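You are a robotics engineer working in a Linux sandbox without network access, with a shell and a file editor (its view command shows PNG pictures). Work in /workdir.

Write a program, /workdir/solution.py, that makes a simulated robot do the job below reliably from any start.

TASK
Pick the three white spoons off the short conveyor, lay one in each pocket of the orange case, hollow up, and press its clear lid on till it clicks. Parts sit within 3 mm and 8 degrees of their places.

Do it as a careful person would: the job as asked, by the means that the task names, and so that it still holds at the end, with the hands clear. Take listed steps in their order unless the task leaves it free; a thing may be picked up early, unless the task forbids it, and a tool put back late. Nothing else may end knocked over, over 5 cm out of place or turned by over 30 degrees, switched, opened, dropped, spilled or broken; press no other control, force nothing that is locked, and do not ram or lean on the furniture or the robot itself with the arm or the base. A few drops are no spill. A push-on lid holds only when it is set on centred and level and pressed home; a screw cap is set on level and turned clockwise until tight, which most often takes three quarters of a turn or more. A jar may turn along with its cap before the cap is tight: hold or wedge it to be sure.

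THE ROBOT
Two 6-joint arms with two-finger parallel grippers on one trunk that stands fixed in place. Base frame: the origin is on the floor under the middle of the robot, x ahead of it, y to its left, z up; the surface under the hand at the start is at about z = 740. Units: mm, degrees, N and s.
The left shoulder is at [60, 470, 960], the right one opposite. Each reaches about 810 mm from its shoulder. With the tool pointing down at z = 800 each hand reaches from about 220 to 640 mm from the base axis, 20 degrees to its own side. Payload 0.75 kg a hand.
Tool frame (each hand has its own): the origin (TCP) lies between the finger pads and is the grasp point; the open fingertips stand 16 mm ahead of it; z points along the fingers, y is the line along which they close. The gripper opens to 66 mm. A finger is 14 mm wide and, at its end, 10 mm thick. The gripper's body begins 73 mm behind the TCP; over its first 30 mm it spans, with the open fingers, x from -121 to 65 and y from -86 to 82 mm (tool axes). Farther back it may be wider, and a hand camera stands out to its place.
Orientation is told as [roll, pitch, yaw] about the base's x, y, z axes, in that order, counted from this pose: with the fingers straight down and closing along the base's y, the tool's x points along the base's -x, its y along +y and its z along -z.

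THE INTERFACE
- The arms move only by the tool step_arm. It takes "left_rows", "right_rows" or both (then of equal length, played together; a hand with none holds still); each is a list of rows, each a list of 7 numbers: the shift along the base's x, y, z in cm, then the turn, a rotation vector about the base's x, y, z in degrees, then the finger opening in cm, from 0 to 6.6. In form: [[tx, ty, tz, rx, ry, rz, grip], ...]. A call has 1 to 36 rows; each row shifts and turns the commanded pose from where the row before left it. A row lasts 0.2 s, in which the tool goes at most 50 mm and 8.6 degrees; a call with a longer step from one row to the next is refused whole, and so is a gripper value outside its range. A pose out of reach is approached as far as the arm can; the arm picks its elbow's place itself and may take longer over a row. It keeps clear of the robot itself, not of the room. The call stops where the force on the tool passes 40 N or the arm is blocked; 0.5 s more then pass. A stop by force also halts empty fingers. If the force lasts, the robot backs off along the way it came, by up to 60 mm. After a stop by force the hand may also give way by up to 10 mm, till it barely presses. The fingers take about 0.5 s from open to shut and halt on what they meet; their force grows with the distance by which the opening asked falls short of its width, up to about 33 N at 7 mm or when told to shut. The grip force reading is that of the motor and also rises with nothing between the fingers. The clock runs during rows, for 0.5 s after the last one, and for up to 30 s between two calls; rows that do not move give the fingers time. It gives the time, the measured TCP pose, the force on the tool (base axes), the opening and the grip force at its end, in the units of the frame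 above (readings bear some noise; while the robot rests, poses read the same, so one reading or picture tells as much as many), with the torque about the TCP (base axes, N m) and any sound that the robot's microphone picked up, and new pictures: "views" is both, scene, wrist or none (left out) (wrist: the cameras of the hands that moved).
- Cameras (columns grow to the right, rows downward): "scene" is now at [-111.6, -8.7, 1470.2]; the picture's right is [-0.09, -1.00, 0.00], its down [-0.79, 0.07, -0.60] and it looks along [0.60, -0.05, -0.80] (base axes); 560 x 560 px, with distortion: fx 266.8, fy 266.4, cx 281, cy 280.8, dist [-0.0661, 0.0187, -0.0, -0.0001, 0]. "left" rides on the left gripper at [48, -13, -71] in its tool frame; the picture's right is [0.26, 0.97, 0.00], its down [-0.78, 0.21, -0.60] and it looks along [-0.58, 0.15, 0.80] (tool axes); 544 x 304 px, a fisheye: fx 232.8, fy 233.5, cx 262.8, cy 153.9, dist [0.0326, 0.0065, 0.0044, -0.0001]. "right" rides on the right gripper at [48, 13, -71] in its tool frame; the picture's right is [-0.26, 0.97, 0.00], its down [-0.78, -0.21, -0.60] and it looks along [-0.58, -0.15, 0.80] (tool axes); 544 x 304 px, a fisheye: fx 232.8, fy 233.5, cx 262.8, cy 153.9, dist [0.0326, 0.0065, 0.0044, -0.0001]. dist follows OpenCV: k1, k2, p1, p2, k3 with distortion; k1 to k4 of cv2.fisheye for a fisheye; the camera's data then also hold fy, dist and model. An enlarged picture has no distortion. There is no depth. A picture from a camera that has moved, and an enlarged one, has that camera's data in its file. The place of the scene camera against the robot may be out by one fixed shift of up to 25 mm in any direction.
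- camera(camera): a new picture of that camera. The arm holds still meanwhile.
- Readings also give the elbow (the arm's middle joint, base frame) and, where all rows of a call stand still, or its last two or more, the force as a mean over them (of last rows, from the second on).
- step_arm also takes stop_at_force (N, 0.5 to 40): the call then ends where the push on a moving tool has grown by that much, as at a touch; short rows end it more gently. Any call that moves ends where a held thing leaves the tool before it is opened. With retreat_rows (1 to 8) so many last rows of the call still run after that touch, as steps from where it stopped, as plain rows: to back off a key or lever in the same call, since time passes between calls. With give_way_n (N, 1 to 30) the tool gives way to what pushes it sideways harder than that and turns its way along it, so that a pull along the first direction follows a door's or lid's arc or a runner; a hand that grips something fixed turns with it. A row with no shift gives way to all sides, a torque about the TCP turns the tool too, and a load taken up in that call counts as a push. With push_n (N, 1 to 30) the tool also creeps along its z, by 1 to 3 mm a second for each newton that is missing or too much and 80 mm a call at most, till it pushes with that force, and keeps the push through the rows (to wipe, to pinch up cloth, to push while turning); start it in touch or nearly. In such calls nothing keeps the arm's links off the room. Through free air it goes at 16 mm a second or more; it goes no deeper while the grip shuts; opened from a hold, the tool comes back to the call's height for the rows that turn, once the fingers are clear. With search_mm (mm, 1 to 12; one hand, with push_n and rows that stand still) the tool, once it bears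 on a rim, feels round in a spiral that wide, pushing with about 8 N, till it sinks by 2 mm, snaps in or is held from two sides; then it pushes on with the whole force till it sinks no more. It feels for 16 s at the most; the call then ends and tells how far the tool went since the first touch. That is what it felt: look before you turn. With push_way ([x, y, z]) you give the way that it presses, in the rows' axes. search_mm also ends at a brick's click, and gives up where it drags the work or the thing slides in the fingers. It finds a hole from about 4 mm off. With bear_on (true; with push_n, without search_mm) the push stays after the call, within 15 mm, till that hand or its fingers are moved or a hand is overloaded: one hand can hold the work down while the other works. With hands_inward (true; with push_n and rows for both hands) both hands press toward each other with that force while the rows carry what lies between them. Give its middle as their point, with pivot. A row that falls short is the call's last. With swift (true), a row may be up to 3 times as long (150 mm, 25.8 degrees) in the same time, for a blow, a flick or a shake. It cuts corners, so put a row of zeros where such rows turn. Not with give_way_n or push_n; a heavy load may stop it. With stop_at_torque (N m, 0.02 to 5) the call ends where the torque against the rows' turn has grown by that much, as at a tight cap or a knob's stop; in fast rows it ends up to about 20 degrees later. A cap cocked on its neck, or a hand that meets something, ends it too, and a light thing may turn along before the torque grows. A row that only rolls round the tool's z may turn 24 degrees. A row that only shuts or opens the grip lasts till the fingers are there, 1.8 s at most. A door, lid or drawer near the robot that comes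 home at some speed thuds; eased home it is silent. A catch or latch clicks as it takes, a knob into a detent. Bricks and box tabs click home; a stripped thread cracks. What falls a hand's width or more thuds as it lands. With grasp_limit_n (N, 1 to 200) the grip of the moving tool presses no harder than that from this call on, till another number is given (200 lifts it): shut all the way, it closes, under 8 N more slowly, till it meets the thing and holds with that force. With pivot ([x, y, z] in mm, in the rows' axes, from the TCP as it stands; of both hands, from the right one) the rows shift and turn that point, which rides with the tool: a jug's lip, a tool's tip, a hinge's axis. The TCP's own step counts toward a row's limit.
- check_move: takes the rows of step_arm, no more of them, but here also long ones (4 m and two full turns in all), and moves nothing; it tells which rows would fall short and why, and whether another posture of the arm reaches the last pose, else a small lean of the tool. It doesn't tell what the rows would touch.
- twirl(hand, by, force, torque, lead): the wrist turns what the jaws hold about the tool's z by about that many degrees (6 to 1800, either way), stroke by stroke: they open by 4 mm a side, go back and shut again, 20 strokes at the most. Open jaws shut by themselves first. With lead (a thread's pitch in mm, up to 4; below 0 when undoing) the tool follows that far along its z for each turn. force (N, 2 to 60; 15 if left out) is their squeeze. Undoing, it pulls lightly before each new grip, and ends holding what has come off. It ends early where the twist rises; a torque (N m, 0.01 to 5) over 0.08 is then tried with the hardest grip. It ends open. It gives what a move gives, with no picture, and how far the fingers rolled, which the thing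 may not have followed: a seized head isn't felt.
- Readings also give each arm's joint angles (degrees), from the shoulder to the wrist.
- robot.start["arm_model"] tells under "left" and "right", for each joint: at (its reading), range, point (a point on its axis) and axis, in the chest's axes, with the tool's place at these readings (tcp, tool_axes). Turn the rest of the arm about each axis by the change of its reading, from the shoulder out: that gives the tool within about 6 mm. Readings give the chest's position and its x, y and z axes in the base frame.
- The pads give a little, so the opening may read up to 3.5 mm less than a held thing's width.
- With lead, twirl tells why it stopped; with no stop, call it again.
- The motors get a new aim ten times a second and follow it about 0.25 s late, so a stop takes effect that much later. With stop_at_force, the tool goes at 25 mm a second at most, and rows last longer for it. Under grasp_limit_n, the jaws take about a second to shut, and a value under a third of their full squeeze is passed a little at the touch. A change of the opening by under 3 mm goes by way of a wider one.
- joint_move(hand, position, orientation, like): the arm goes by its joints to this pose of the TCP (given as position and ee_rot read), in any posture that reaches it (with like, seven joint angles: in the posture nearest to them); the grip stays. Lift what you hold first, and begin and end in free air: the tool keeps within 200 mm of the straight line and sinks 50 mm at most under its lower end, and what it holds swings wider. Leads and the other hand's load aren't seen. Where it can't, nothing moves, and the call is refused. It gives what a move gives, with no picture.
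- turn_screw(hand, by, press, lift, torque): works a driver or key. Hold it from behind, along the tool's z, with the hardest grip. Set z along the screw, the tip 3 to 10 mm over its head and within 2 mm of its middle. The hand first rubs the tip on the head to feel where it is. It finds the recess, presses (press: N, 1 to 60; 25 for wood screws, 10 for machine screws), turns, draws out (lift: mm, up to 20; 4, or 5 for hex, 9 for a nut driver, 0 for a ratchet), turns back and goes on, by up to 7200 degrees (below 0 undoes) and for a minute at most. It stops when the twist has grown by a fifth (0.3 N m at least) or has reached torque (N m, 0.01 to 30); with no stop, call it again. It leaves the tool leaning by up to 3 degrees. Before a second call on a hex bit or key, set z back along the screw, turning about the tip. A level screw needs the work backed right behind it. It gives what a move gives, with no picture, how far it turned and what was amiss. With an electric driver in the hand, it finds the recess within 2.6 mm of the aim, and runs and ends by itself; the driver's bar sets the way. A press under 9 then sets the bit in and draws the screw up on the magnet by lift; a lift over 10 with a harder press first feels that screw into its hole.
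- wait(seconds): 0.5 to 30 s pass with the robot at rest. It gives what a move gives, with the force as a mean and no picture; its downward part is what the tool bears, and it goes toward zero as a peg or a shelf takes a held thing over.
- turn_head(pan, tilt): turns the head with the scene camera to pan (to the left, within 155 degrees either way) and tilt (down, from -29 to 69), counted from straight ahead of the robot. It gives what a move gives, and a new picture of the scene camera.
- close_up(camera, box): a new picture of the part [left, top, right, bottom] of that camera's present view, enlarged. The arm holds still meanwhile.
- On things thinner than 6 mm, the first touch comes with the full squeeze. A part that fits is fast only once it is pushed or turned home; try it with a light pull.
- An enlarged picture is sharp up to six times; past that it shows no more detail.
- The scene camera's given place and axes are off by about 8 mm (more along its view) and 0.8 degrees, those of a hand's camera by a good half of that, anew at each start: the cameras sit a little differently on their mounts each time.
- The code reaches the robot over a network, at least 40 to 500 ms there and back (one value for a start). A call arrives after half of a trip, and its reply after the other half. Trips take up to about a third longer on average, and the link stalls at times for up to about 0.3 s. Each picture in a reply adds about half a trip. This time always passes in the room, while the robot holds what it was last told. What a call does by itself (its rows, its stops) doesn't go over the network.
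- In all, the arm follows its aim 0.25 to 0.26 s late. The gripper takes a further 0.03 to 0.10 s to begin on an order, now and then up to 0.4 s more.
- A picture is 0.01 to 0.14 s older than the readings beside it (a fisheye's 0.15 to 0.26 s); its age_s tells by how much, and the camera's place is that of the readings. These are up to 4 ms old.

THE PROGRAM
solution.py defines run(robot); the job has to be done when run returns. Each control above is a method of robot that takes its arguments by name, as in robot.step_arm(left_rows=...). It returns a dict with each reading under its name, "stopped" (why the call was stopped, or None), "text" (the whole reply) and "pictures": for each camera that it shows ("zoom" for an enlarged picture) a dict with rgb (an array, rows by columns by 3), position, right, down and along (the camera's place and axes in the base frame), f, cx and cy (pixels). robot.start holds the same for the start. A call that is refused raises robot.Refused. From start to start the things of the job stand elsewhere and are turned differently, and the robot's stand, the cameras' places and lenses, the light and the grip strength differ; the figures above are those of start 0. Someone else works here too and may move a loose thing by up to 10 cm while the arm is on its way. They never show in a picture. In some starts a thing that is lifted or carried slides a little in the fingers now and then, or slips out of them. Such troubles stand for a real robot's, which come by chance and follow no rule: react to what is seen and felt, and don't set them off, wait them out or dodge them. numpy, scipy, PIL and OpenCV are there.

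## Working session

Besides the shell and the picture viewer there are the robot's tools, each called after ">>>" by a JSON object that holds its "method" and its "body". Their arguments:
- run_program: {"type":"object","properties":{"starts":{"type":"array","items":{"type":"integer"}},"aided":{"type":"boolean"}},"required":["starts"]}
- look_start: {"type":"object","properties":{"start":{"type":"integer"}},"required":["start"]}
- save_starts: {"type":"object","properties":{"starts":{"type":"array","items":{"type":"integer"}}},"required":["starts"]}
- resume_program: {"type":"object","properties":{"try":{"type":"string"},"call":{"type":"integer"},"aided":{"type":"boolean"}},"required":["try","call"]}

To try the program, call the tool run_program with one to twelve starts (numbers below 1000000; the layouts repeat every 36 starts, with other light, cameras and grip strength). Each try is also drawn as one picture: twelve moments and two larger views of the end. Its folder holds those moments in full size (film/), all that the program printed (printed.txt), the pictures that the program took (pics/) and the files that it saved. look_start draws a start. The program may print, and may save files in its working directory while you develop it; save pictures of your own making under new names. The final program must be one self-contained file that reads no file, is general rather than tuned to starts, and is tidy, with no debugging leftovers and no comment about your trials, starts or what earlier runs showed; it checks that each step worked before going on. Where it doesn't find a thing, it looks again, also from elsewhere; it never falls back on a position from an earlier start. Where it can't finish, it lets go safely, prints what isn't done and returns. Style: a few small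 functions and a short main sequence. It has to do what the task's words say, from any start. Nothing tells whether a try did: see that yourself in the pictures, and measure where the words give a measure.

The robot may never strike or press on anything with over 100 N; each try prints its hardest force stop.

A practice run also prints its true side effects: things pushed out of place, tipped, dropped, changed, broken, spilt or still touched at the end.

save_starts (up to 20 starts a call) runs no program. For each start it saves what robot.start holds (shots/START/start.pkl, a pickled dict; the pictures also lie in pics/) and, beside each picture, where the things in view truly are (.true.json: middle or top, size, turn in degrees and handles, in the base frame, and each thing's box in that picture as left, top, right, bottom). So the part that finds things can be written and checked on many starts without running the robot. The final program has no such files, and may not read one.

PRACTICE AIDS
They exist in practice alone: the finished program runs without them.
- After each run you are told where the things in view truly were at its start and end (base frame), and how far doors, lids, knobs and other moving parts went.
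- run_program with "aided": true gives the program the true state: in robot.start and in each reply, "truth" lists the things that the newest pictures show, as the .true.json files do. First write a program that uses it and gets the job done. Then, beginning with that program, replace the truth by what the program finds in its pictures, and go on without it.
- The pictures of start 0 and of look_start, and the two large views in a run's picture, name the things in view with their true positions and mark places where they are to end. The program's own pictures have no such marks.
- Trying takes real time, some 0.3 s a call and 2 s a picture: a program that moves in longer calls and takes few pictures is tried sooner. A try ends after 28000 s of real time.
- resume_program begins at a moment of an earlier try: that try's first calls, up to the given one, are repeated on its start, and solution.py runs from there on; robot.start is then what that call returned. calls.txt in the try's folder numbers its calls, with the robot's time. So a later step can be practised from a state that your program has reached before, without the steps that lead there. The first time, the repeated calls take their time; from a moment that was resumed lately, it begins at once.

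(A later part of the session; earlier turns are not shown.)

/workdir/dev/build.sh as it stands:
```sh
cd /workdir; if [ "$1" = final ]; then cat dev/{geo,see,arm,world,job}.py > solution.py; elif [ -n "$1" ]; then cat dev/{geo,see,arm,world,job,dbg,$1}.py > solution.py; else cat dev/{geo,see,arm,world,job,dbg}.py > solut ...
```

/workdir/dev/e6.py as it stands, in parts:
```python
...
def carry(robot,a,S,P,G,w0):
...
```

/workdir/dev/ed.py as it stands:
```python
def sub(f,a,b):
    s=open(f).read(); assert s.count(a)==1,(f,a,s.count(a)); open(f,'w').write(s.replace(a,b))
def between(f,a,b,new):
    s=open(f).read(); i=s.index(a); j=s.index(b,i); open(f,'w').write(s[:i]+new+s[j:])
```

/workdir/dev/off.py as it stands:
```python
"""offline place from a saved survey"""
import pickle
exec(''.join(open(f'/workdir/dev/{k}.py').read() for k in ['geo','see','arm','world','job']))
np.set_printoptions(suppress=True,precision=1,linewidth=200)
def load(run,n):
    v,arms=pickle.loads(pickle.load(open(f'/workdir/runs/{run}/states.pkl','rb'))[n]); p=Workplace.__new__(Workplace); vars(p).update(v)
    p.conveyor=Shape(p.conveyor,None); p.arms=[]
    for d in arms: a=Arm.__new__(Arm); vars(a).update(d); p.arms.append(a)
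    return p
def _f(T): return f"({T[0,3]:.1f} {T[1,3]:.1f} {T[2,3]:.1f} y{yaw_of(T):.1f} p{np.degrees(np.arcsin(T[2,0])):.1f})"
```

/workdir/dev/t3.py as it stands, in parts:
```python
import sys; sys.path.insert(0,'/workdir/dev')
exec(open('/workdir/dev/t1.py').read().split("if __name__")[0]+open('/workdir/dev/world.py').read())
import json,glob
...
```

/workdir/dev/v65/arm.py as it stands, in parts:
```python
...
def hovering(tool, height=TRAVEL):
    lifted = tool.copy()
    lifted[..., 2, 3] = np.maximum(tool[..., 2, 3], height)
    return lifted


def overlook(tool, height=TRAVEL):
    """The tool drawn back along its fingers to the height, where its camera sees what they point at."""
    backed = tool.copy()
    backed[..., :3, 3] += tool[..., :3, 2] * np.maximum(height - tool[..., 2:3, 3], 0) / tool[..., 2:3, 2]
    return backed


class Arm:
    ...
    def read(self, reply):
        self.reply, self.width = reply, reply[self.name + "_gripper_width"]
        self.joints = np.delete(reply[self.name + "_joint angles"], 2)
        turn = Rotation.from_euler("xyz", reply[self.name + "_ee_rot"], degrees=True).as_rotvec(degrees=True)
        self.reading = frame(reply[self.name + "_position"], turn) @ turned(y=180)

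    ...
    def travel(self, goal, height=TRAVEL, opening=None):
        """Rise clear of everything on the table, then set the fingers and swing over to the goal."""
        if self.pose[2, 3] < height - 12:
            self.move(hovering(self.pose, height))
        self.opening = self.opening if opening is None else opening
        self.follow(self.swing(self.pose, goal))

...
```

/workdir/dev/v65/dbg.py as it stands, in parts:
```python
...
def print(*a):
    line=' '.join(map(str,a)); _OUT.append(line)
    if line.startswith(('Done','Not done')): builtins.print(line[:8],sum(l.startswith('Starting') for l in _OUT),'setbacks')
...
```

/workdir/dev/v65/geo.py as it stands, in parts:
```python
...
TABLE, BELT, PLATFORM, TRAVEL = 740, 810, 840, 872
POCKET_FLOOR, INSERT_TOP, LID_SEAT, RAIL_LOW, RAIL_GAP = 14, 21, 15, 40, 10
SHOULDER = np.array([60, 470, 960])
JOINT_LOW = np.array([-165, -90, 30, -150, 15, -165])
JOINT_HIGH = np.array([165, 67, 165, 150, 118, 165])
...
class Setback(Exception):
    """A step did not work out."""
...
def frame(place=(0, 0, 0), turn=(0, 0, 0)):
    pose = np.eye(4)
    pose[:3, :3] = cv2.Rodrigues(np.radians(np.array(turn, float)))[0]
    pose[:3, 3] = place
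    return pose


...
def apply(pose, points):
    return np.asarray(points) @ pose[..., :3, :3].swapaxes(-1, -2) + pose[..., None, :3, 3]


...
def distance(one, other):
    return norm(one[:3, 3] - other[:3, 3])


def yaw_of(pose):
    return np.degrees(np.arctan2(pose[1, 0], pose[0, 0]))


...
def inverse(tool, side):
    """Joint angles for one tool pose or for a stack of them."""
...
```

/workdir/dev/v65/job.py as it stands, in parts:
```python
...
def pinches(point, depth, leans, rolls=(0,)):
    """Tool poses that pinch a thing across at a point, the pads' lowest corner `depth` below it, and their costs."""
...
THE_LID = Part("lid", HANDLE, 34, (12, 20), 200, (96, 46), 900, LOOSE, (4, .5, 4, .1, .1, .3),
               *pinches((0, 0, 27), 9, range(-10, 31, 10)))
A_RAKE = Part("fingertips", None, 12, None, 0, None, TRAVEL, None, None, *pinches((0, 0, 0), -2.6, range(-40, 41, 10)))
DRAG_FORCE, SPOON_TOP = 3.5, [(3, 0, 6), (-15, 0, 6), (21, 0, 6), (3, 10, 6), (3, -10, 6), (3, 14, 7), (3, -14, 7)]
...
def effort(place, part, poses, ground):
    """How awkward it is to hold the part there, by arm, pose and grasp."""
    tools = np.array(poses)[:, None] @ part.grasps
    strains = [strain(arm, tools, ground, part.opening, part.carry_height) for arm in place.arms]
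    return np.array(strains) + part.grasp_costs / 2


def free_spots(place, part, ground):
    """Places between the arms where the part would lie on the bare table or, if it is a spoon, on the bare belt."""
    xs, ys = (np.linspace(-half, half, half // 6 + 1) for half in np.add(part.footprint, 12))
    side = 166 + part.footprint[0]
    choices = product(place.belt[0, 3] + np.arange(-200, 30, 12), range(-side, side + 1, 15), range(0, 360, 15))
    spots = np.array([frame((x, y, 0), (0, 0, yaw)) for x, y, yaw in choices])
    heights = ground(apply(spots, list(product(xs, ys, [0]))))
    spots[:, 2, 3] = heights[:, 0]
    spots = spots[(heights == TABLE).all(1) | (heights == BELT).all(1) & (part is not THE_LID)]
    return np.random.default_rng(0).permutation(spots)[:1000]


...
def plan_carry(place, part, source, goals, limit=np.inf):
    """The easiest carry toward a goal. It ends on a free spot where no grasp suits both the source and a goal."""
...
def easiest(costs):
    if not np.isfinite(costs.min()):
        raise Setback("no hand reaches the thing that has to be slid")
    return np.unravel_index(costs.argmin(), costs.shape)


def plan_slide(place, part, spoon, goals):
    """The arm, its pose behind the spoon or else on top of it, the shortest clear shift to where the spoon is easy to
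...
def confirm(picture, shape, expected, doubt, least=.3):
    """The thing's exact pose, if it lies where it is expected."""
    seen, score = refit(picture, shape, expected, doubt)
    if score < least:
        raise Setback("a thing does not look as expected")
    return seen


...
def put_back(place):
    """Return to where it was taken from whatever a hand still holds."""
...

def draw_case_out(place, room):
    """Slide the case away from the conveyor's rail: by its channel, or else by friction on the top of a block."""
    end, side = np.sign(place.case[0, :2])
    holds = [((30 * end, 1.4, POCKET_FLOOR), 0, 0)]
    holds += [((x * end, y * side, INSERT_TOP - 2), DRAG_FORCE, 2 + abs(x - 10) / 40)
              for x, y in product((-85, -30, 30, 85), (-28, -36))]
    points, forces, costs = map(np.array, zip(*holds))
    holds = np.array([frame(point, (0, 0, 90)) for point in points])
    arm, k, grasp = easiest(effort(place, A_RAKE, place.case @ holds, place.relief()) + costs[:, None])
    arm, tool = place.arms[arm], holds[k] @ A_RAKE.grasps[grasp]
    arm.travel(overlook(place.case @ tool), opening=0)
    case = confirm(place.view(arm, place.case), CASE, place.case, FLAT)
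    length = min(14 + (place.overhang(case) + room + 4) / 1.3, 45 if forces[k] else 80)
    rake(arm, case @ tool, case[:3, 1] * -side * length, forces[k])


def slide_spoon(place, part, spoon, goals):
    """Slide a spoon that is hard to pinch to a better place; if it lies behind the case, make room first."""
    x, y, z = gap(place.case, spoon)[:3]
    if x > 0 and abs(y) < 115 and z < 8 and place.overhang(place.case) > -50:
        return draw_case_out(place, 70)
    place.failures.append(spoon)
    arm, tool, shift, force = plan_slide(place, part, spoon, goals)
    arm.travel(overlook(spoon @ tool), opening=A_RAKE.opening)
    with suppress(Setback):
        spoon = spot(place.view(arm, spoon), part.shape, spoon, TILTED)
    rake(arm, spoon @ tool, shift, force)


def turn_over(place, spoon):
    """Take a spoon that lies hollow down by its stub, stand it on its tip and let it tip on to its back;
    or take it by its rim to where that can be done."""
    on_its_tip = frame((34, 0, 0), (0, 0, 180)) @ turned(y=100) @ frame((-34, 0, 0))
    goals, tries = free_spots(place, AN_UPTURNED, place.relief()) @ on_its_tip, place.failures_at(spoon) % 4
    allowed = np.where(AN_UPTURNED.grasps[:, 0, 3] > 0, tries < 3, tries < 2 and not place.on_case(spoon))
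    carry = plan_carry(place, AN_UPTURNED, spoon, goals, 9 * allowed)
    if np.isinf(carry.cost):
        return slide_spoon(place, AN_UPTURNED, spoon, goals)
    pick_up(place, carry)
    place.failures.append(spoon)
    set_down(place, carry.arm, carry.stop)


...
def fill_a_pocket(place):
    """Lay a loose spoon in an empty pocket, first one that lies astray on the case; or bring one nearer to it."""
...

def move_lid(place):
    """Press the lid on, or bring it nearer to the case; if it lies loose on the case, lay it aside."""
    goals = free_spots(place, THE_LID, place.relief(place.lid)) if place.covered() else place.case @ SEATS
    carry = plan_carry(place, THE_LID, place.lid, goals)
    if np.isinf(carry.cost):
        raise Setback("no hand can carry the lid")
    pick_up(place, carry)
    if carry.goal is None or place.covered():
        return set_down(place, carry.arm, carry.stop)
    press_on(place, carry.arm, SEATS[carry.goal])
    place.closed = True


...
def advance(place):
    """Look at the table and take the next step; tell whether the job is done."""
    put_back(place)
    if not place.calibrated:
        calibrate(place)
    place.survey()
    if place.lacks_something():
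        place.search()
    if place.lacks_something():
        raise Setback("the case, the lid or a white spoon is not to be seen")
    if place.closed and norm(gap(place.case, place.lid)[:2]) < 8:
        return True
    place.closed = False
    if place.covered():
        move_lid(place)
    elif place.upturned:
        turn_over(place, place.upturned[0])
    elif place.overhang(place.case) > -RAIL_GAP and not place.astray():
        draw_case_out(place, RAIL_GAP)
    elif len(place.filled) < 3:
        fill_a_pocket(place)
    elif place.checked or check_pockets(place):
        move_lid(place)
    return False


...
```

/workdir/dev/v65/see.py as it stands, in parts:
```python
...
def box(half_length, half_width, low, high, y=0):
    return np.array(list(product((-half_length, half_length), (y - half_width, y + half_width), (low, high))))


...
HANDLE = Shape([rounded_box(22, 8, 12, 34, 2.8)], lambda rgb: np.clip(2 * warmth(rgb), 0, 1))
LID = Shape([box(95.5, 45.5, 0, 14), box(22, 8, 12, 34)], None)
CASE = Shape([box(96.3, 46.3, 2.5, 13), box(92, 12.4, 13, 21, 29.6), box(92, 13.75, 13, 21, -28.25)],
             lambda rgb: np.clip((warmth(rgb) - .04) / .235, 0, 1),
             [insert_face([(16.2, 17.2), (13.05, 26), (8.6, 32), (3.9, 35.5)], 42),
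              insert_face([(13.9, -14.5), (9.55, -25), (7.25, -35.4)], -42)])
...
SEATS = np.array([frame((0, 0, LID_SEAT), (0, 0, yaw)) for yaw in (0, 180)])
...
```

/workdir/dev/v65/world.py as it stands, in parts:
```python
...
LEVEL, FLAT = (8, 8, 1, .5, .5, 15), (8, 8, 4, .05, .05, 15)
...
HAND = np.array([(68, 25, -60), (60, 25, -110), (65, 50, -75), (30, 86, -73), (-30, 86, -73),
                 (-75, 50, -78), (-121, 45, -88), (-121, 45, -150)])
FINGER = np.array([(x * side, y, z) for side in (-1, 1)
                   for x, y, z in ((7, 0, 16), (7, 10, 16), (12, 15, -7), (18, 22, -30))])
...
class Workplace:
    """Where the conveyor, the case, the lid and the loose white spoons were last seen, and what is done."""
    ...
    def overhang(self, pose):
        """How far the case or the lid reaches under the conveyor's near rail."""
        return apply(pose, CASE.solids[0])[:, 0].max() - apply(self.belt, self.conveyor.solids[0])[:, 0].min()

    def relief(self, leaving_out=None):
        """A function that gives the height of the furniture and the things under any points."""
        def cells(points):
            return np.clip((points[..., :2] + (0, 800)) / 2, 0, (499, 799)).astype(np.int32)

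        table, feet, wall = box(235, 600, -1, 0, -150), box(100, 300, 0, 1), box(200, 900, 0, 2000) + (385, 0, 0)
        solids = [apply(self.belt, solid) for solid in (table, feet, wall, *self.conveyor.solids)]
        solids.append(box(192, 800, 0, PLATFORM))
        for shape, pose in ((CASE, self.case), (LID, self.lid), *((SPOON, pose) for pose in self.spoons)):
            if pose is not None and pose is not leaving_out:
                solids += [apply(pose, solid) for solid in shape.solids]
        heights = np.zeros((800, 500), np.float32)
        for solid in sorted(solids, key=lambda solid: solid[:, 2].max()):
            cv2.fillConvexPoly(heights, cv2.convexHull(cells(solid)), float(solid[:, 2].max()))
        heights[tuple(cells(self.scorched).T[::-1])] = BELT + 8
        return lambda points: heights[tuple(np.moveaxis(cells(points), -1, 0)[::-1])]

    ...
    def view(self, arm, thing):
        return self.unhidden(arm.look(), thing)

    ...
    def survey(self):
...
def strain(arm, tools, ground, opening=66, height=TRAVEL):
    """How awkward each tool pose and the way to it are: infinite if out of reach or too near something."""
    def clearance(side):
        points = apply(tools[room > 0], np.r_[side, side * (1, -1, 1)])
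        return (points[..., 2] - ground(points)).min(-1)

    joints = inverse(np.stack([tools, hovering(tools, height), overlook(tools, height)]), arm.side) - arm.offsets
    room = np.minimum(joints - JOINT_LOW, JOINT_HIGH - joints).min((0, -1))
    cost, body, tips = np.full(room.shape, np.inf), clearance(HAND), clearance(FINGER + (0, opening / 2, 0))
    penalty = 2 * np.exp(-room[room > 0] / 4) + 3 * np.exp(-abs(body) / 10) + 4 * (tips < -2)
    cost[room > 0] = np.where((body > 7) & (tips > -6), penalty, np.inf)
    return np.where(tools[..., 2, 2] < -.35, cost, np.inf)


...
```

```bash
cd /workdir/dev; export OMP_NUM_THREADS=1; cat > w7.py <<'E'
exec(open("off.py").read())
import sys,time,glob,json
S=pickle.load(open('../runs/056_start72/states.pkl','rb')); p=load('056_start72',sorted(S)[1]); p.checked=True; p.setbacks=0
b0=p.belt.copy(); sc0=p.scorched.copy(); L=[]
for f in sorted(glob.glob('../shots/*/pics/000_scene.true.json')):
    T=json.load(open(f))['things']; g=lambda n:[t for t in T if t['name']==n]
    s=[t for t in g('long scorched spoon') if abs(t['yaw']-38)<2]; 
    if not s: continue
    b=np.array(s[0]['centre'][:2])-(5,95); c,l=g('spoon case')[0],g('case lid')[0]
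    L.append([*b,*(c['centre'][:2]-b),c['yaw'],*(l['centre'][:2]-b),l['yaw']])
L=np.array(L)
def apart(a,b):
    P=list(product(range(-100,101,10),range(-50,51,10),[0])); return not (abs(apply(inv(a)@b,P))[:,:2]<(98,48)).all(1).any()
def sample(r):
    while True:
        b=L[r.integers(len(L)),:2]; c=L[r.integers(len(L)),2:5]+r.normal(0,(6,10,3)); l=L[r.integers(len(L)),5:]+r.normal(0,(6,10,3)); moved=r.random()<.3
        if moved:
            a=r.uniform(0,6.28); (c if r.random()<.5 else l)[:2]+=r.uniform(30,100)*np.array([np.cos(a),np.sin(a)])
        d=np.array([b[0]-550,b[1],0]); p.belt=frame(d)@b0; p.scorched=sc0+d
        p.case=frame((*(b+c[:2]+(3,2)),740),(0,0,c[2])); p.lid=frame((*(b+l[:2]+(3,2)),740),(0,0,l[2])); p.spoons=[]; p.filled={0,1,2}
        if not apart(p.case,p.lid) or p.overhang(p.case)>40 or p.overhang(p.lid)>40 or min(p.case[0,3],p.lid[0,3])<p.belt[0,3]-215: continue
        o=p.overhang(p.case)
        if o>-10: p.case=frame((-o-13,0,0))@p.case
        return moved
if __name__=='__main__' and len(sys.argv)>1:
    print(len(L),L.min(0),L.max(0)); r=np.random.default_rng(int(sys.argv[1])); bad=0; N=int(sys.argv[2])
    for i in range(N):
        m=sample(r); g=p.relief(p.lid); src=effort(p,THE_LID,[p.lid],g)[:,0]; dst=effort(p,THE_LID,p.case@SEATS,g).min(1)
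        if np.isfinite((src+dst).min()): continue
        c=plan_carry(p,THE_LID,p.lid,p.case@SEATS).cost; bad+=np.isinf(c)
        print(i,'moved'*m,'belt',p.belt[:2,3],'case',_f(p.case),'lid',_f(p.lid),src.min(1),dst.min(1),f'{c:.1f}',flush=True)
    print('infeasible',bad,'of',N)
E
timeout 500 python3 w7.py 0 400 > /tmp/a.txt; grep -c . /tmp/a.txt; grep -E "inf$|infeas|^3[0-9] \[" /tmp/a.txt | cut -c1-200
```

```text
164
36 [ 450. -100. -181.   19. -109. -187. -241. -121.] [ 550.  100. -108.  245.  116. -125.  -37.  108.]
0  belt [443.8 -43.6] case (284.2 140.4 740.0 y-108.7 p-0.0) lid (300.2 -207.0 740.0 y-115.2 p-0.0) [inf 0.1] [ 0. inf] inf
69  belt [443.8 -43.6] case (281.0 43.6 740.0 y-64.9 p0.0) lid (270.7 -308.2 740.0 y87.7 p0.0) [inf inf] [0.  0.1] inf
84  belt [443.8   6.4] case (287.5 153.9 740.0 y71.9 p0.0) lid (295.3 -196.8 740.0 y-118.2 p-0.0) [inf 0.1] [ 0. inf] inf
95 moved belt [493.8   6.4] case (323.7 97.8 740.0 y-97.9 p-0.0) lid (392.0 -241.8 740.0 y-92.6 p-0.0) [inf inf] [0.  0.3] inf
115  belt [443.8 -43.6] case (300.2 44.4 740.0 y-88.7 p0.0) lid (267.4 -292.6 740.0 y90.6 p0.0) [inf inf] [0.  0.1] inf
153 moved belt [543.8   6.4] case (404.0 162.3 740.0 y98.3 p0.0) lid (452.2 -73.4 740.0 y-94.9 p-0.0) [inf inf] [ 0. inf] inf
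155  belt [443.8   6.4] case (272.9 176.0 740.0 y91.0 p0.0) lid (272.1 -251.3 740.0 y86.3 p0.0) [inf inf] [0.3 inf] inf
202  belt [443.8   6.4] case (284.2 213.8 740.0 y-67.5 p0.0) lid (300.3 -128.6 740.0 y-74.4 p0.0) [inf 0.1] [ 0. inf] inf
211 moved belt [443.8 -43.6] case (285.5 147.5 740.0 y97.6 p0.0) lid (252.7 -249.4 740.0 y-84.7 p0.0) [inf inf] [0.  0.6] inf
220 moved belt [443.8   6.4] case (250.0 253.4 740.0 y-103.6 p-0.0) lid (313.2 -148.2 740.0 y-98.9 p-0.0) [inf 0.1] [0.4 inf] inf
271 moved belt [493.8 -93.6] case (351.1 31.1 740.0 y-84.2 p0.0) lid (395.4 -236.4 740.0 y-104.3 p-0.0) [inf inf] [0.  0.1] inf
272  belt [443.8   6.4] case (295.9 126.2 740.0 y-88.1 p0.0) lid (268.3 -170.7 740.0 y-92.1 p-0.0) [inf inf] [0.  0.4] inf
317  belt [543.8 -43.6] case (380.2 62.1 740.0 y-64.3 p0.0) lid (372.9 -232.2 740.0 y-105.4 p-0.0) [inf  0.] [ 0. inf] inf
328  belt [543.8 -43.6] case (389.7 79.9 740.0 y-71.8 p0.0) lid (415.2 -171.1 740.0 y-96.3 p-0.0) [inf 0.1] [ 0. inf] inf
351  belt [443.8   6.4] case (294.4 100.9 740.0 y-90.9 p-0.0) lid (274.2 -122.3 740.0 y93.8 p0.0) [inf inf] [0.  0.2] inf
362  belt [443.8 -43.6] case (281.5 187.9 740.0 y-65.3 p0.0) lid (301.6 -159.3 740.0 y-87.1 p0.0) [1.6 0.1] [ 0. inf] inf
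382  belt [543.8   6.4] case (380.2 109.5 740.0 y-64.2 p0.0) lid (369.2 -108.4 740.0 y-94.0 p-0.0) [0.7 0. ] [ 0. inf] inf
infeasible 17 of 400
```

```bash
cd /workdir/dev; export OMP_NUM_THREADS=1; cat > w8.py <<'E'
import sys; sys.argv=sys.argv[:1]
exec(open("w7.py").read())
r=np.random.default_rng(0)
for i in range(400):
    m=sample(r)
    if i not in (69,95,115,153,155,211,271,272,351): continue
    g=p.relief(p.lid); arm=p.arms[1]; print(i,'belt',p.belt[:2,3],'lid',_f(p.lid),'overhang',round(p.overhang(p.lid)))
    for G,lean in zip(THE_LID.grasps,np.repeat(range(-10,31,10),2)):
        T=p.lid@G; J=inverse(np.stack([T,hovering(T,900),overlook(T,900)]),-1)-arm.offsets; room=np.minimum(J-JOINT_LOW,JOINT_HIGH-J).min(0)
        if room.min()<-12 or lean>10: continue
        pts=apply(T,np.r_[HAND,HAND*(1,-1,1)]); c=pts[:,2]-g(pts); F=FINGER+(0,17,0); q=apply(T,np.r_[F,F*(1,-1,1)]); d=q[:,2]-g(q)
        print('   ',lean,'room',room.min().round(),room.argmin(),'body',c.min().round(1),pts[c.argmin()],g(pts)[c.argmin()],'tips',d.min().round(),q[d.argmin()])
E
python3 w8.py
```

```text
69 belt [443.8 -43.6] lid (270.7 -308.2 740.0 y87.7 p0.0) overhang -56
    -10 room 7.0 4 body 1.7 [ 183.  -349.4  841.7] 840.0 tips 18.0 [ 253.5 -314.1  758. ]
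    -10 room 20.0 5 body 1.7 [ 186.6 -260.1  841.7] 840.0 tips 18.0 [ 288.  -302.3  758. ]
    0 room 14.0 4 body 7.0 [ 183.6 -334.7  847. ] 840.0 tips 18.0 [ 254.  -300.5  758. ]
    0 room 14.0 4 body 7.0 [ 186.  -274.8  847. ] 840.0 tips 18.0 [ 287.5 -315.9  758. ]
    10 room 24.0 4 body 1.7 [ 186.6 -260.1  841.7] 840.0 tips 18.0 [ 254.  -300.9  758. ]
    10 room 7.0 4 body 1.7 [ 183.  -349.4  841.7] 840.0 tips 18.0 [ 287.5 -315.5  758. ]
95 belt [493.8   6.4] lid (392.0 -241.8 740.0 y-92.6 p-0.0) overhang 16
    -10 room 28.0 5 body 23.7 [ 479.9 -201.1  841.7] 818.0 tips -9.0 [ 432.1 -218.2  801.4]
    -10 room 21.0 4 body 42.1 [ 478.5 -231.4  852.1] 810.0 tips -9.0 [ 429.8 -269.   801.4]
    0 room 29.0 4 body 37.0 [ 479.3 -215.8  847. ] 810.0 tips -6.0 [ 430.1 -261.6  804. ]
    0 room 29.0 4 body 37.0 [ 476.5 -275.7  847. ] 810.0 tips -6.0 [ 431.8 -225.6  804. ]
    10 room 21.0 4 body 42.1 [ 478.5 -231.4  852.1] 810.0 tips -9.0 [ 429.8 -269.   801.4]
    10 room 34.0 1 body 23.7 [ 479.9 -201.1  841.7] 818.0 tips -9.0 [ 432.1 -218.2  801.4]
115 belt [443.8 -43.6] lid (267.4 -292.6 740.0 y90.6 p0.0) overhang -62
    -10 room 8.0 4 body 1.7 [ 181.9 -338.2  841.7] 840.0 tips 18.0 [ 250.5 -299.4  758. ]
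    -10 room 21.0 5 body 1.7 [ 180.9 -248.9  841.7] 840.0 tips 18.0 [ 284.3 -285.9  758. ]
    0 room 14.0 4 body 7.0 [ 181.7 -323.5  847. ] 840.0 tips 18.0 [ 250.3 -285.8  758. ]
    0 room 14.0 4 body 7.0 [ 181.1 -263.5  847. ] 840.0 tips 18.0 [ 284.5 -299.4  758. ]
    10 room 24.0 4 body 1.7 [ 180.9 -248.9  841.7] 840.0 tips 18.0 [ 250.3 -286.2  758. ]
    10 room 8.0 4 body 1.7 [ 181.9 -338.2  841.7] 840.0 tips 18.0 [ 284.5 -299.   758. ]
153 belt [543.8   6.4] lid (452.2 -73.4 740.0 y-94.9 p-0.0) overhang 30
    -10 room 18.0 1 body 27.5 [ 495.2 -156.9  837.5] 810.0 tips -52.0 [478.5 -82.3 758. ]
    0 room 12.0 1 body 24.0 [482.9  -7.8 834. ] 810.0 tips -52.0 [478.5 -82.7 758. ]
    0 room 12.0 1 body 37.0 [ 535.3 -110.6  847. ] 810.0 tips -52.0 [479.7 -68.7 758. ]
    10 room 18.0 1 body 28.8 [ 494.3 -167.2  838.8] 810.0 tips -52.0 [478.5 -82.3 758. ]
155 belt [443.8   6.4] lid (272.1 -251.3 740.0 y86.3 p0.0) overhang -52
    -10 room 8.0 4 body 1.7 [ 183.5 -290.4  841.7] 840.0 tips 18.0 [ 254.8 -256.8  758. ]
    -10 room 15.0 5 body 1.7 [ 189.2 -201.2  841.7] 840.0 tips 18.0 [ 289.5 -245.8  758. ]
    0 room 18.0 4 body 7.0 [ 184.4 -275.7  847. ] 840.0 tips 18.0 [ 255.6 -243.2  758. ]
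    0 room 18.0 4 body 7.0 [ 188.2 -215.8  847. ] 840.0 tips 18.0 [ 288.7 -259.4  758. ]
    10 room 29.0 4 body 1.7 [ 189.2 -201.2  841.7] 840.0 tips 18.0 [ 255.6 -243.6  758. ]
    10 room 8.0 4 body 1.7 [ 183.5 -290.4  841.7] 840.0 tips 18.0 [ 288.7 -258.9  758. ]
211 belt [443.8 -43.6] lid (252.7 -249.4 740.0 y-84.7 p0.0) overhang -69
    -10 room 19.0 5 body 1.7 [ 162.9 -212.8  841.7] 840.0 tips 18.0 [ 269.  -241.3  758. ]
    -10 room 9.0 4 body 1.7 [ 171.2 -301.8  841.7] 840.0 tips 18.0 [ 236.4 -257.5  758. ]
    0 room 16.0 4 body 7.0 [ 164.3 -227.5  847. ] 840.0 tips 18.0 [ 270.2 -254.8  758. ]
    0 room 16.0 4 body 7.0 [ 169.8 -287.2  847. ] 840.0 tips 18.0 [ 235.1 -244.   758. ]
    10 room 9.0 4 body 1.7 [ 171.2 -301.8  841.7] 840.0 tips 18.0 [ 270.2 -254.4  758. ]
    10 room 27.0 4 body 1.7 [ 162.9 -212.8  841.7] 840.0 tips 18.0 [ 235.1 -244.4  758. ]
271 belt [493.8 -93.6] lid (395.4 -236.4 740.0 y-104.3 p-0.0) overhang 37
    -10 room 18.0 5 body 12.3 [ 439.3 -165.2  822.3] 810.0 tips -30.0 [ 430.2 -229.3  779.8]
    -10 room 19.0 4 body 31.7 [ 467.6 -300.9  841.7] 810.0 tips -26.0 [ 428.4 -236.4  783.9]
    0 room 26.0 5 body 24.0 [ 436.4 -176.7  834. ] 810.0 tips -29.0 [ 429.3 -232.7  781. ]
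    0 room 30.0 4 body 37.0 [ 471.3 -286.7  847. ] 810.0 tips -29.0 [ 429.3 -232.7  781. ]
    10 room 19.0 4 body 31.7 [ 467.6 -300.9  841.7] 810.0 tips -26.0 [ 428.4 -236.4  783.9]
    10 room 33.0 1 body 28.8 [ 466.  -161.6  838.8] 810.0 tips -30.0 [ 430.2 -229.3  779.8]
272 belt [443.8   6.4] lid (268.3 -170.7 740.0 y-92.1 p-0.0) overhang -59
    -10 room 11.0 5 body 1.7 [ 184.  -122.8  841.7] 840.0 tips 18.0 [ 285.5 -164.7  758. ]
    -10 room 13.0 4 body 1.7 [ 180.7 -212.1  841.7] 840.0 tips 18.0 [ 251.  -176.6  758. ]
    0 room 18.0 5 body 7.0 [ 183.4 -137.5  847. ] 840.0 tips 18.0 [ 285.  -178.3  758. ]
    0 room 24.0 4 body 7.0 [ 181.2 -197.5  847. ] 840.0 tips 18.0 [ 251.5 -163.   758. ]
    10 room 13.0 4 body 1.7 [ 180.7 -212.1  841.7] 840.0 tips 18.0 [ 285.  -177.9  758. ]
    10 room 37.0 4 body 1.7 [ 184.  -122.8  841.7] 840.0 tips 18.0 [ 251.5 -163.5  758. ]
351 belt [443.8   6.4] lid (274.2 -122.3 740.0 y93.8 p0.0) overhang -50
    -10 room 18.0 4 body 1.7 [ 191.3 -172.6  841.7] 840.0 tips 18.0 [ 257.6 -130.   758. ]
    -10 room 14.0 5 body 1.7 [185.4 -83.5 841.7] 840.0 tips 18.0 [ 290.7 -114.6  758. ]
    0 room 30.0 4 body 7.0 [ 190.3 -158.   847. ] 840.0 tips 18.0 [ 256.7 -116.5  758. ]
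    0 room 21.0 5 body 7.0 [186.4 -98.1 847. ] 840.0 tips 18.0 [ 291.6 -128.2  758. ]
    10 room 33.0 1 body 1.7 [185.4 -83.5 841.7] 840.0 tips 18.0 [ 256.8 -116.9  758. ]
    10 room 18.0 4 body 1.7 [ 191.3 -172.6  841.7] 840.0 tips 18.0 [ 291.6 -127.8  758. ]
```

```bash
cd /workdir/dev; export OMP_NUM_THREADS=1; python3 - <<'E'
from ed import *
sub('world.py','(body > 7)','(body > 6)')
sub('job.py','*pinches((0, 0, 27), 9, range(-10, 31, 10)))','*pinches((0, 0, 27), 9, range(-10, 31, 5)))')
E
(timeout 500 python3 w7.py 0 400 > /tmp/a.txt &  timeout 500 python3 w7.py 1 400 > /tmp/b.txt; wait); grep -c . /tmp/a.txt; grep -hE "inf$|infeas" /tmp/a.txt /tmp/b.txt| cut -c1-200
```

```text
150
0  belt [443.8 -43.6] case (284.2 140.4 740.0 y-108.7 p-0.0) lid (300.2 -207.0 740.0 y-115.2 p-0.0) [inf 0.1] [ 0. inf] inf
95 moved belt [493.8   6.4] case (323.7 97.8 740.0 y-97.9 p-0.0) lid (392.0 -241.8 740.0 y-92.6 p-0.0) [inf inf] [0.  0.3] inf
153 moved belt [543.8   6.4] case (404.0 162.3 740.0 y98.3 p0.0) lid (452.2 -73.4 740.0 y-94.9 p-0.0) [inf inf] [ 0. inf] inf
271 moved belt [493.8 -93.6] case (351.1 31.1 740.0 y-84.2 p0.0) lid (395.4 -236.4 740.0 y-104.3 p-0.0) [inf inf] [0.  0.1] inf
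272  belt [443.8   6.4] case (295.9 126.2 740.0 y-88.1 p0.0) lid (268.3 -170.7 740.0 y-92.1 p-0.0) [inf 1.5] [0.  0.4] inf
328  belt [543.8 -43.6] case (389.7 79.9 740.0 y-71.8 p0.0) lid (415.2 -171.1 740.0 y-96.3 p-0.0) [inf 0.1] [ 0. inf] inf
351  belt [443.8   6.4] case (294.4 100.9 740.0 y-90.9 p-0.0) lid (274.2 -122.3 740.0 y93.8 p0.0) [inf 1.5] [0.  0.2] inf
infeasible 7 of 400
50 moved belt [443.8   6.4] case (298.0 140.0 740.0 y83.8 p0.0) lid (268.6 -114.8 740.0 y88.3 p0.0) [inf 1.5] [0.  0.7] inf
79 moved belt [543.8 -43.6] case (373.5 103.2 740.0 y-63.1 p0.0) lid (406.5 -270.2 740.0 y110.8 p0.0) [inf 0.1] [ 0. inf] inf
307 moved belt [543.8   6.4] case (409.9 116.6 740.0 y-94.6 p0.0) lid (449.4 -177.0 740.0 y-89.1 p0.0) [inf inf] [ 0. inf] inf
329 moved belt [493.8   6.4] case (336.8 135.8 740.0 y-69.6 p0.0) lid (410.8 -133.8 740.0 y-89.2 p0.0) [inf inf] [ 0. inf] inf
infeasible 4 of 400
```

```bash
cd /workdir/dev; export OMP_NUM_THREADS=1; python3 - <<'E'
from ed import *
sub('world.py','''        table, feet, wall = box(235, 600, -1, 0, -150), box(100, 300, 0, 1), box(200, 900, 0, 2000) + (385, 0, 0)
        solids = [apply(self.belt, solid) for solid in (table, feet, wall, *self.conveyor.solids)]
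''','''        table, verge, wall = box(235, 600, -1, 0, -150), box(100, 300, 0, 1), box(200, 900, 0, 2000) + (385, 0, 0)
        feet = box(77, 300, 0, 2), box(100, 30, 0, 2, 175), box(100, 30, 0, 2, -175)
        solids = [apply(self.belt, solid) for solid in (table, verge, wall, *feet, *self.conveyor.solids)]
''')
sub('job.py','''    """Places between the arms where the part would lie on the bare table or, if it is a spoon, on the bare belt."""''',
'''    """Places between the arms where the part would lie on the bare table; for a spoon also on the bare belt,
    for the lid also on the verge between the conveyor's feet."""''')
sub('job.py','''    spots = spots[(heights == TABLE).all(1) | (heights == BELT).all(1) & (part is not THE_LID)]''',
'''    spots = spots[np.isin(heights, (TABLE, TABLE + 1 if part is THE_LID else BELT)).all(1)]''')
between('job.py','def draw_case_out(','def slide_spoon','''def draw_out(place, shape, pose, room):
    """Slide the case or the lid until it has this much room to the rail: by the case's channel, or by friction."""
    end, side = np.sign(pose[0, :2])
    top = INSERT_TOP if shape is CASE else LID_TOP
    holds = [((30 * end, 1.4, POCKET_FLOOR), 0, 0)] if shape is CASE else []
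    holds += [((x * end, y * side, top - 2), DRAG_FORCE, 2 + abs(x - 10) / 40)
              for x, y in product((-85, -30, 30, 85), (-28, -36))]
    points, forces, costs = map(np.array, zip(*holds))
    holds = np.array([frame(point, (0, 0, 90)) for point in points])
    arm, k, grasp = easiest(effort(place, A_RAKE, pose @ holds, place.relief()) + costs[:, None])
    arm, tool, place.checked = place.arms[arm], holds[k] @ A_RAKE.grasps[grasp], False
    arm.travel(overlook(pose @ tool), opening=0)
    pose = confirm(place.view(arm, pose), shape, pose, FLAT)
    length = min(14 + (place.overhang(pose) + room + 4) / 1.3, 45 if forces[k] else 80)
    rake(arm, pose @ tool, pose[:3, 1] * -side * length, forces[k])


''')
sub('job.py','return draw_case_out(place, 70)','return draw_out(place, CASE, place.case, 70)')
sub('job.py','draw_case_out(place, RAIL_GAP)','draw_out(place, CASE, place.case, RAIL_GAP)')
sub('job.py','''    if np.isinf(carry.cost):
        raise Setback("no hand can carry the lid")
''','''    if np.isinf(carry.cost):
        return bring_within_reach(place)
''')
sub('job.py','''def move_lid(place):''','''def bring_within_reach(place):
    """Where no hand can carry the lid, slide it out from under the rail, or else the case toward the robot."""
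    if place.overhang(place.lid) > 0:
        return draw_out(place, HANDLE, place.lid, RAIL_GAP)
    if place.overhang(place.case) < -50:
        raise Setback("no hand can carry the lid")
    draw_out(place, CASE, place.case, 15 - place.overhang(place.case))


def move_lid(place):''')
sub('geo.py','POCKET_FLOOR, INSERT_TOP, LID_SEAT, RAIL_LOW, RAIL_GAP = 14, 21, 15, 40, 10','POCKET_FLOOR, INSERT_TOP, LID_SEAT, LID_TOP, RAIL_LOW, RAIL_GAP = 14, 21, 15, 14, 40, 10')
sub('see.py','box(95.5, 45.5, 0, 14)','box(95.5, 45.5, 0, LID_TOP)')
sub('w7.py','''c=plan_carry(p,THE_LID,p.lid,p.case@SEATS).cost; bad+=np.isinf(c)''','''c=plan_carry(p,THE_LID,p.lid,p.case@SEATS).cost; note=''
        for _ in range(5):
            if np.isfinite(c): break
            try: note+=' '+simulate()
            except Setback as e: note+=' '+str(e); break
            c=plan_carry(p,THE_LID,p.lid,p.case@SEATS).cost
        bad+=np.isinf(c)''')
sub('w7.py',"src.min(1),dst.min(1),f'{c:.1f}'","src.min(1),dst.min(1),note,f'{c:.1f}'")
sub('w7.py',"if __name__",'''Arm.travel=lambda *a,**k:None; Workplace.view=lambda *a:None; confirm=lambda v,s,pose,d:_K.append(s) or pose; _K=[]
def rake(arm,tool,shift,force):
    n=norm(shift); mv=frame(shift*(n-(5 if force else 9))/n); k='case' if _K[-1] is CASE else 'lid'; setattr(p,k,mv@getattr(p,k)); _K.append(f'DRAG {k} {arm.name} {n:.0f} {force}')
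def simulate():
    bring_within_reach(p); return _K[-1]
if __name__''')
E
(timeout 550 python3 w7.py 0 600 > /tmp/a.txt &  timeout 550 python3 w7.py 1 600 > /tmp/b.txt; wait); grep -c . /tmp/a.txt; grep -hE "inf$|infeas|DRAG" /tmp/a.txt /tmp/b.txt| cut -c1-250
```

```text
219
0  belt [443.8 -43.6] case (265.6 146.7 740.0 y-108.7 p0.0) lid (277.9 -196.5 740.0 y-115.2 p0.0) [inf 0.1] [ 0. inf]  DRAG lid right 30 3.5 DRAG case left 29 0.0 2.8
95 moved belt [493.8   6.4] case (323.7 97.8 740.0 y-97.9 p-0.0) lid (360.0 -240.3 740.0 y-92.6 p0.0) [inf inf] [0.  0.3]  DRAG lid right 37 3.5 0.5
153 moved belt [543.8   6.4] case (404.0 162.3 740.0 y98.3 p0.0) lid (412.3 -70.0 740.0 y-94.9 p0.0) [inf inf] [ 0. inf]  DRAG lid right 45 3.5 1.1
271 moved belt [493.8 -93.6] case (351.1 31.1 740.0 y-84.2 p0.0) lid (356.6 -226.5 740.0 y-104.3 p0.0) [inf inf] [0.  0.1]  DRAG lid right 45 3.5 0.3
272  belt [443.8   6.4] case (276.3 125.5 740.0 y-88.1 p0.0) lid (268.3 -170.7 740.0 y-92.1 p-0.0) [inf 1.5] [0.  0.4]  DRAG case left 29 0.0 no hand can carry the lid inf
328  belt [543.8 -43.6] case (371.0 73.8 740.0 y-71.8 p0.0) lid (415.2 -171.1 740.0 y-96.3 p-0.0) [inf 0.1] [ 0. inf]  DRAG case left 29 0.0 1.0
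351  belt [443.8   6.4] case (274.8 101.3 740.0 y-90.9 p0.0) lid (274.2 -122.3 740.0 y93.8 p0.0) [inf 1.5] [0.  0.2]  DRAG case left 29 0.0 no hand can carry the lid inf
541 moved belt [443.8 -43.6] case (276.4 91.8 740.0 y89.9 p0.0) lid (264.1 -153.5 740.0 y-94.3 p-0.0) [inf 1.5] [0.  0.2]  DRAG case left 29 0.0 no hand can carry the lid inf
infeasible 3 of 600
50 moved belt [443.8   6.4] case (259.0 144.3 740.0 y83.8 p0.0) lid (268.6 -114.8 740.0 y88.3 p0.0) [inf 1.5] [0.  0.7]  DRAG case left 29 0.0 DRAG case left 29 0.0 6.9
79 moved belt [543.8 -43.6] case (356.0 94.4 740.0 y-63.1 p0.0) lid (382.8 -279.2 740.0 y110.8 p0.0) [inf 0.1] [ 0. inf]  DRAG lid right 30 3.5 DRAG case left 29 0.0 1.4
307 moved belt [543.8   6.4] case (409.9 116.6 740.0 y-94.6 p0.0) lid (413.9 -177.5 740.0 y-89.1 p0.0) [inf inf] [ 0. inf]  DRAG lid right 40 3.5 2.5
329 moved belt [493.8   6.4] case (336.8 135.8 740.0 y-69.6 p0.0) lid (370.8 -134.4 740.0 y-89.2 p0.0) [inf inf] [ 0. inf]  DRAG lid right 45 3.5 2.0
458  belt [443.8 -43.6] case (257.8 121.8 740.0 y-104.2 p0.0) lid (304.8 -207.7 740.0 y-103.9 p-0.0) [inf 0.1] [0.2 inf]  DRAG case left 29 0.0 no hand can carry the lid inf
490 moved belt [443.8   6.4] case (273.3 120.7 740.0 y-73.6 p0.0) lid (287.4 -169.7 740.0 y-109.3 p0.0) [inf 0.1] [0.  1.6]  DRAG lid right 38 3.5 DRAG case left 29 0.0 2.1
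565 moved belt [443.8   6.4] case (264.1 70.9 740.0 y-94.5 p0.0) lid (267.7 -200.2 740.0 y89.9 p0.0) [inf 1.5] [0.  0.1]  DRAG case left 29 0.0 2.7
infeasible 1 of 600
```

```bash
cd /workdir/dev; export OMP_NUM_THREADS=1; cp v65/world.py world.py; python3 - <<'E'
from ed import *
sub('world.py','(body > 7)','(body > 6)')
sub('world.py','box(100, 300, 0, 1)','box(92, 300, 0, 1)')
sub('job.py','''    """Places between the arms where the part would lie on the bare table; for a spoon also on the bare belt,
    for the lid also on the verge between the conveyor's feet."""''','''    """Places between the arms where the part would lie on the bare table or, if it is a spoon, on the bare belt."""''')
sub('job.py','''    spots = spots[np.isin(heights, (TABLE, TABLE + 1 if part is THE_LID else BELT)).all(1)]''','''    spots = spots[(heights == TABLE).all(1) | (heights == BELT).all(1) & (part is not THE_LID)]''')
E
(timeout 550 python3 w7.py 0 600 > /tmp/a.txt &  timeout 550 python3 w7.py 1 600 > /tmp/b.txt; wait); grep -c . /tmp/a.txt; grep -hE "inf$|infeas|DRAG" /tmp/a.txt /tmp/b.txt| cut -c1-250
```

```text
219
95 moved belt [493.8   6.4] case (323.7 97.8 740.0 y-97.9 p-0.0) lid (360.0 -240.3 740.0 y-92.6 p0.0) [inf inf] [0.  0.3]  DRAG lid right 37 3.5 0.5
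153 moved belt [543.8   6.4] case (404.0 162.3 740.0 y98.3 p0.0) lid (412.3 -70.0 740.0 y-94.9 p0.0) [inf inf] [ 0. inf]  DRAG lid right 45 3.5 1.1
271 moved belt [493.8 -93.6] case (351.1 31.1 740.0 y-84.2 p0.0) lid (356.6 -226.5 740.0 y-104.3 p0.0) [inf inf] [0.  0.1]  DRAG lid right 45 3.5 0.3
328  belt [543.8 -43.6] case (371.0 73.8 740.0 y-71.8 p0.0) lid (415.2 -171.1 740.0 y-96.3 p-0.0) [inf 0.1] [ 0. inf]  DRAG case left 29 0.0 1.0
infeasible 0 of 600
79 moved belt [543.8 -43.6] case (356.0 94.4 740.0 y-63.1 p0.0) lid (382.8 -279.2 740.0 y110.8 p0.0) [inf 0.1] [ 0. inf]  DRAG lid right 30 3.5 DRAG case left 29 0.0 1.4
307 moved belt [543.8   6.4] case (409.9 116.6 740.0 y-94.6 p0.0) lid (413.9 -177.5 740.0 y-89.1 p0.0) [inf inf] [ 0. inf]  DRAG lid right 40 3.5 2.5
329 moved belt [493.8   6.4] case (336.8 135.8 740.0 y-69.6 p0.0) lid (370.8 -134.4 740.0 y-89.2 p0.0) [inf inf] [ 0. inf]  DRAG lid right 45 3.5 2.0
infeasible 0 of 600
```

```bash
cd /workdir/dev; export OMP_NUM_THREADS=1; cat > w9.py <<'E'
"""Monte Carlo of the spoon planning chain"""
import sys; A=sys.argv[1:]; sys.argv=sys.argv[:1]
exec(open("w7.py").read())
r=np.random.default_rng(int(A[0])); log=[]; cur=[None]
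def noisy(T,s=3,a=3): return frame((*(T[:2,3]+r.normal(0,s,2)),T[2,3]),(0,0,yaw_of(T)+r.normal(0,a)))
def swap(old,new): p.spoons=[s for s in p.spoons if s is not old]+([] if new is None else [new])
def pick_up(place,c): cur[0]=c.source; log.append(f'{c.arm.name[0]}{c.cost:.1f}')
def set_down(place,arm,stop): swap(cur[0],noisy(stop)); log.append('spot')
def lay_in(place,arm,P): swap(cur[0],None); log.append('IN')
def slide_spoon(place,part,spoon,goals):
    place.failures.append(spoon); arm,tool,shift,force=plan_slide(place,part,spoon,goals); swap(spoon,noisy(frame(shift*(1-8/norm(shift)))@spoon,4,12)); log.append(f'slide{force}')
t0=time.time(); n=bad=0
while time.time()-t0<float(A[1]):
    m=sample(r); p.filled=set(); p.failures=[]; p.setbacks=0; log.clear(); b=p.belt[:2,3]
    p.spoons=[frame((b[0]+np.clip(r.normal(0,20),-40,55),b[1]+y+r.normal(0,25),810),(0,0,r.uniform(0,360))) for y in (200,-10,-110)]
    if min(distance(p.spoons[1],p.spoons[2]),99)<65: continue
    s0=[_f(s) for s in p.spoons]; n+=1
    for k in range(25):
        try: fill_a_pocket(p); p.setbacks=0
        except Setback as e:
            log.append('!'+str(e)[:12]); p.setbacks+=1
            if p.setbacks==4: break
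        if len(p.filled)==3: break
    bad+=len(p.filled)<3
    if k>7 or len(p.filled)<3 or any('!' in l for l in log): print(n,len(p.filled),'belt',b,'case',_f(p.case),s0,' '.join(log),[_f(s) for s in p.spoons],flush=True)
print('bad',bad,'of',n)
E
(python3 w9.py 0 330 > /tmp/a.txt 2>&1 &  python3 w9.py 1 330 > /tmp/b.txt 2>&1; wait); cat /tmp/a.txt /tmp/b.txt | cut -c1-450
```

```text
bad 0 of 56
25 3 belt [543.8 -43.6] case (387.6 166.7 740.0 y70.2 p0.0) ['(538.9 103.4 810.0 y47.8 p0.0)', '(528.8 -105.7 810.0 y-164.2 p0.0)', '(580.1 -150.9 810.0 y155.7 p0.0)'] r6.0 spot r5.9 spot r5.9 spot r6.0 spot l2.9 spot l-0.5 IN r6.2 spot l3.1 spot l-0.4 IN slide0.0 l0.1 IN []
bad 0 of 51
```

```bash
cd /workdir/dev; export OMP_NUM_THREADS=1; cat > lidx.py <<'E'

# practice only: put the lid somewhere awkward, skip the spoons
_adv=advance; _n=[0]; _todo=[1]; _s3=Workplace.survey
def _s4(s):
    s.filled=set(); _s3(s); s.filled={0,1,2}; s.spoons=[]; s.upturned=[]
Workplace.survey=_s4
def check_pockets(place): return True
def advance(place):
    _n[0]+=1
    if _n[0]>10: print('Not done: cut'); raise SystemExit
    if place.calibrated and _todo:
        put_back(place); place.survey(); lid=place.lid; rail=place.belt[0,3]-67; _todo.pop()
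        if place.belt[0,3]<470:
            c=plan_carry(place,THE_LID,lid,np.array([frame((266,lid[1,3]-10,TABLE),(0,0,y)) for y in (90,-90)])); pick_up(place,c); set_down(place,c.arm,c.stop)
        else:
            side=np.sign(lid[0,1]); h=lid@frame((0,-30*side,12),(0,0,90)); shift=np.array([rail-26-lid[0,3]+5,0,0]); g=place.relief()
            e=(effort(place,A_RAKE,[h],g)+effort(place,A_RAKE,[frame(shift)@h],g))[:,0]; a,k=easiest(e); arm=place.arms[a]; tool=h@A_RAKE.grasps[k]
            arm.travel(overlook(tool),opening=0); rake(arm,tool,shift,4.5)
        print('    REHEARSED',len(LOG)-1,'rail',round(rail),_t(_tp('case lid'))); return False
    return _adv(place)
_run2=run
def run(robot):
    try: _run2(robot)
    except SystemExit: pass
E
bash build.sh lidx
```

```text
1251 solution.py
```

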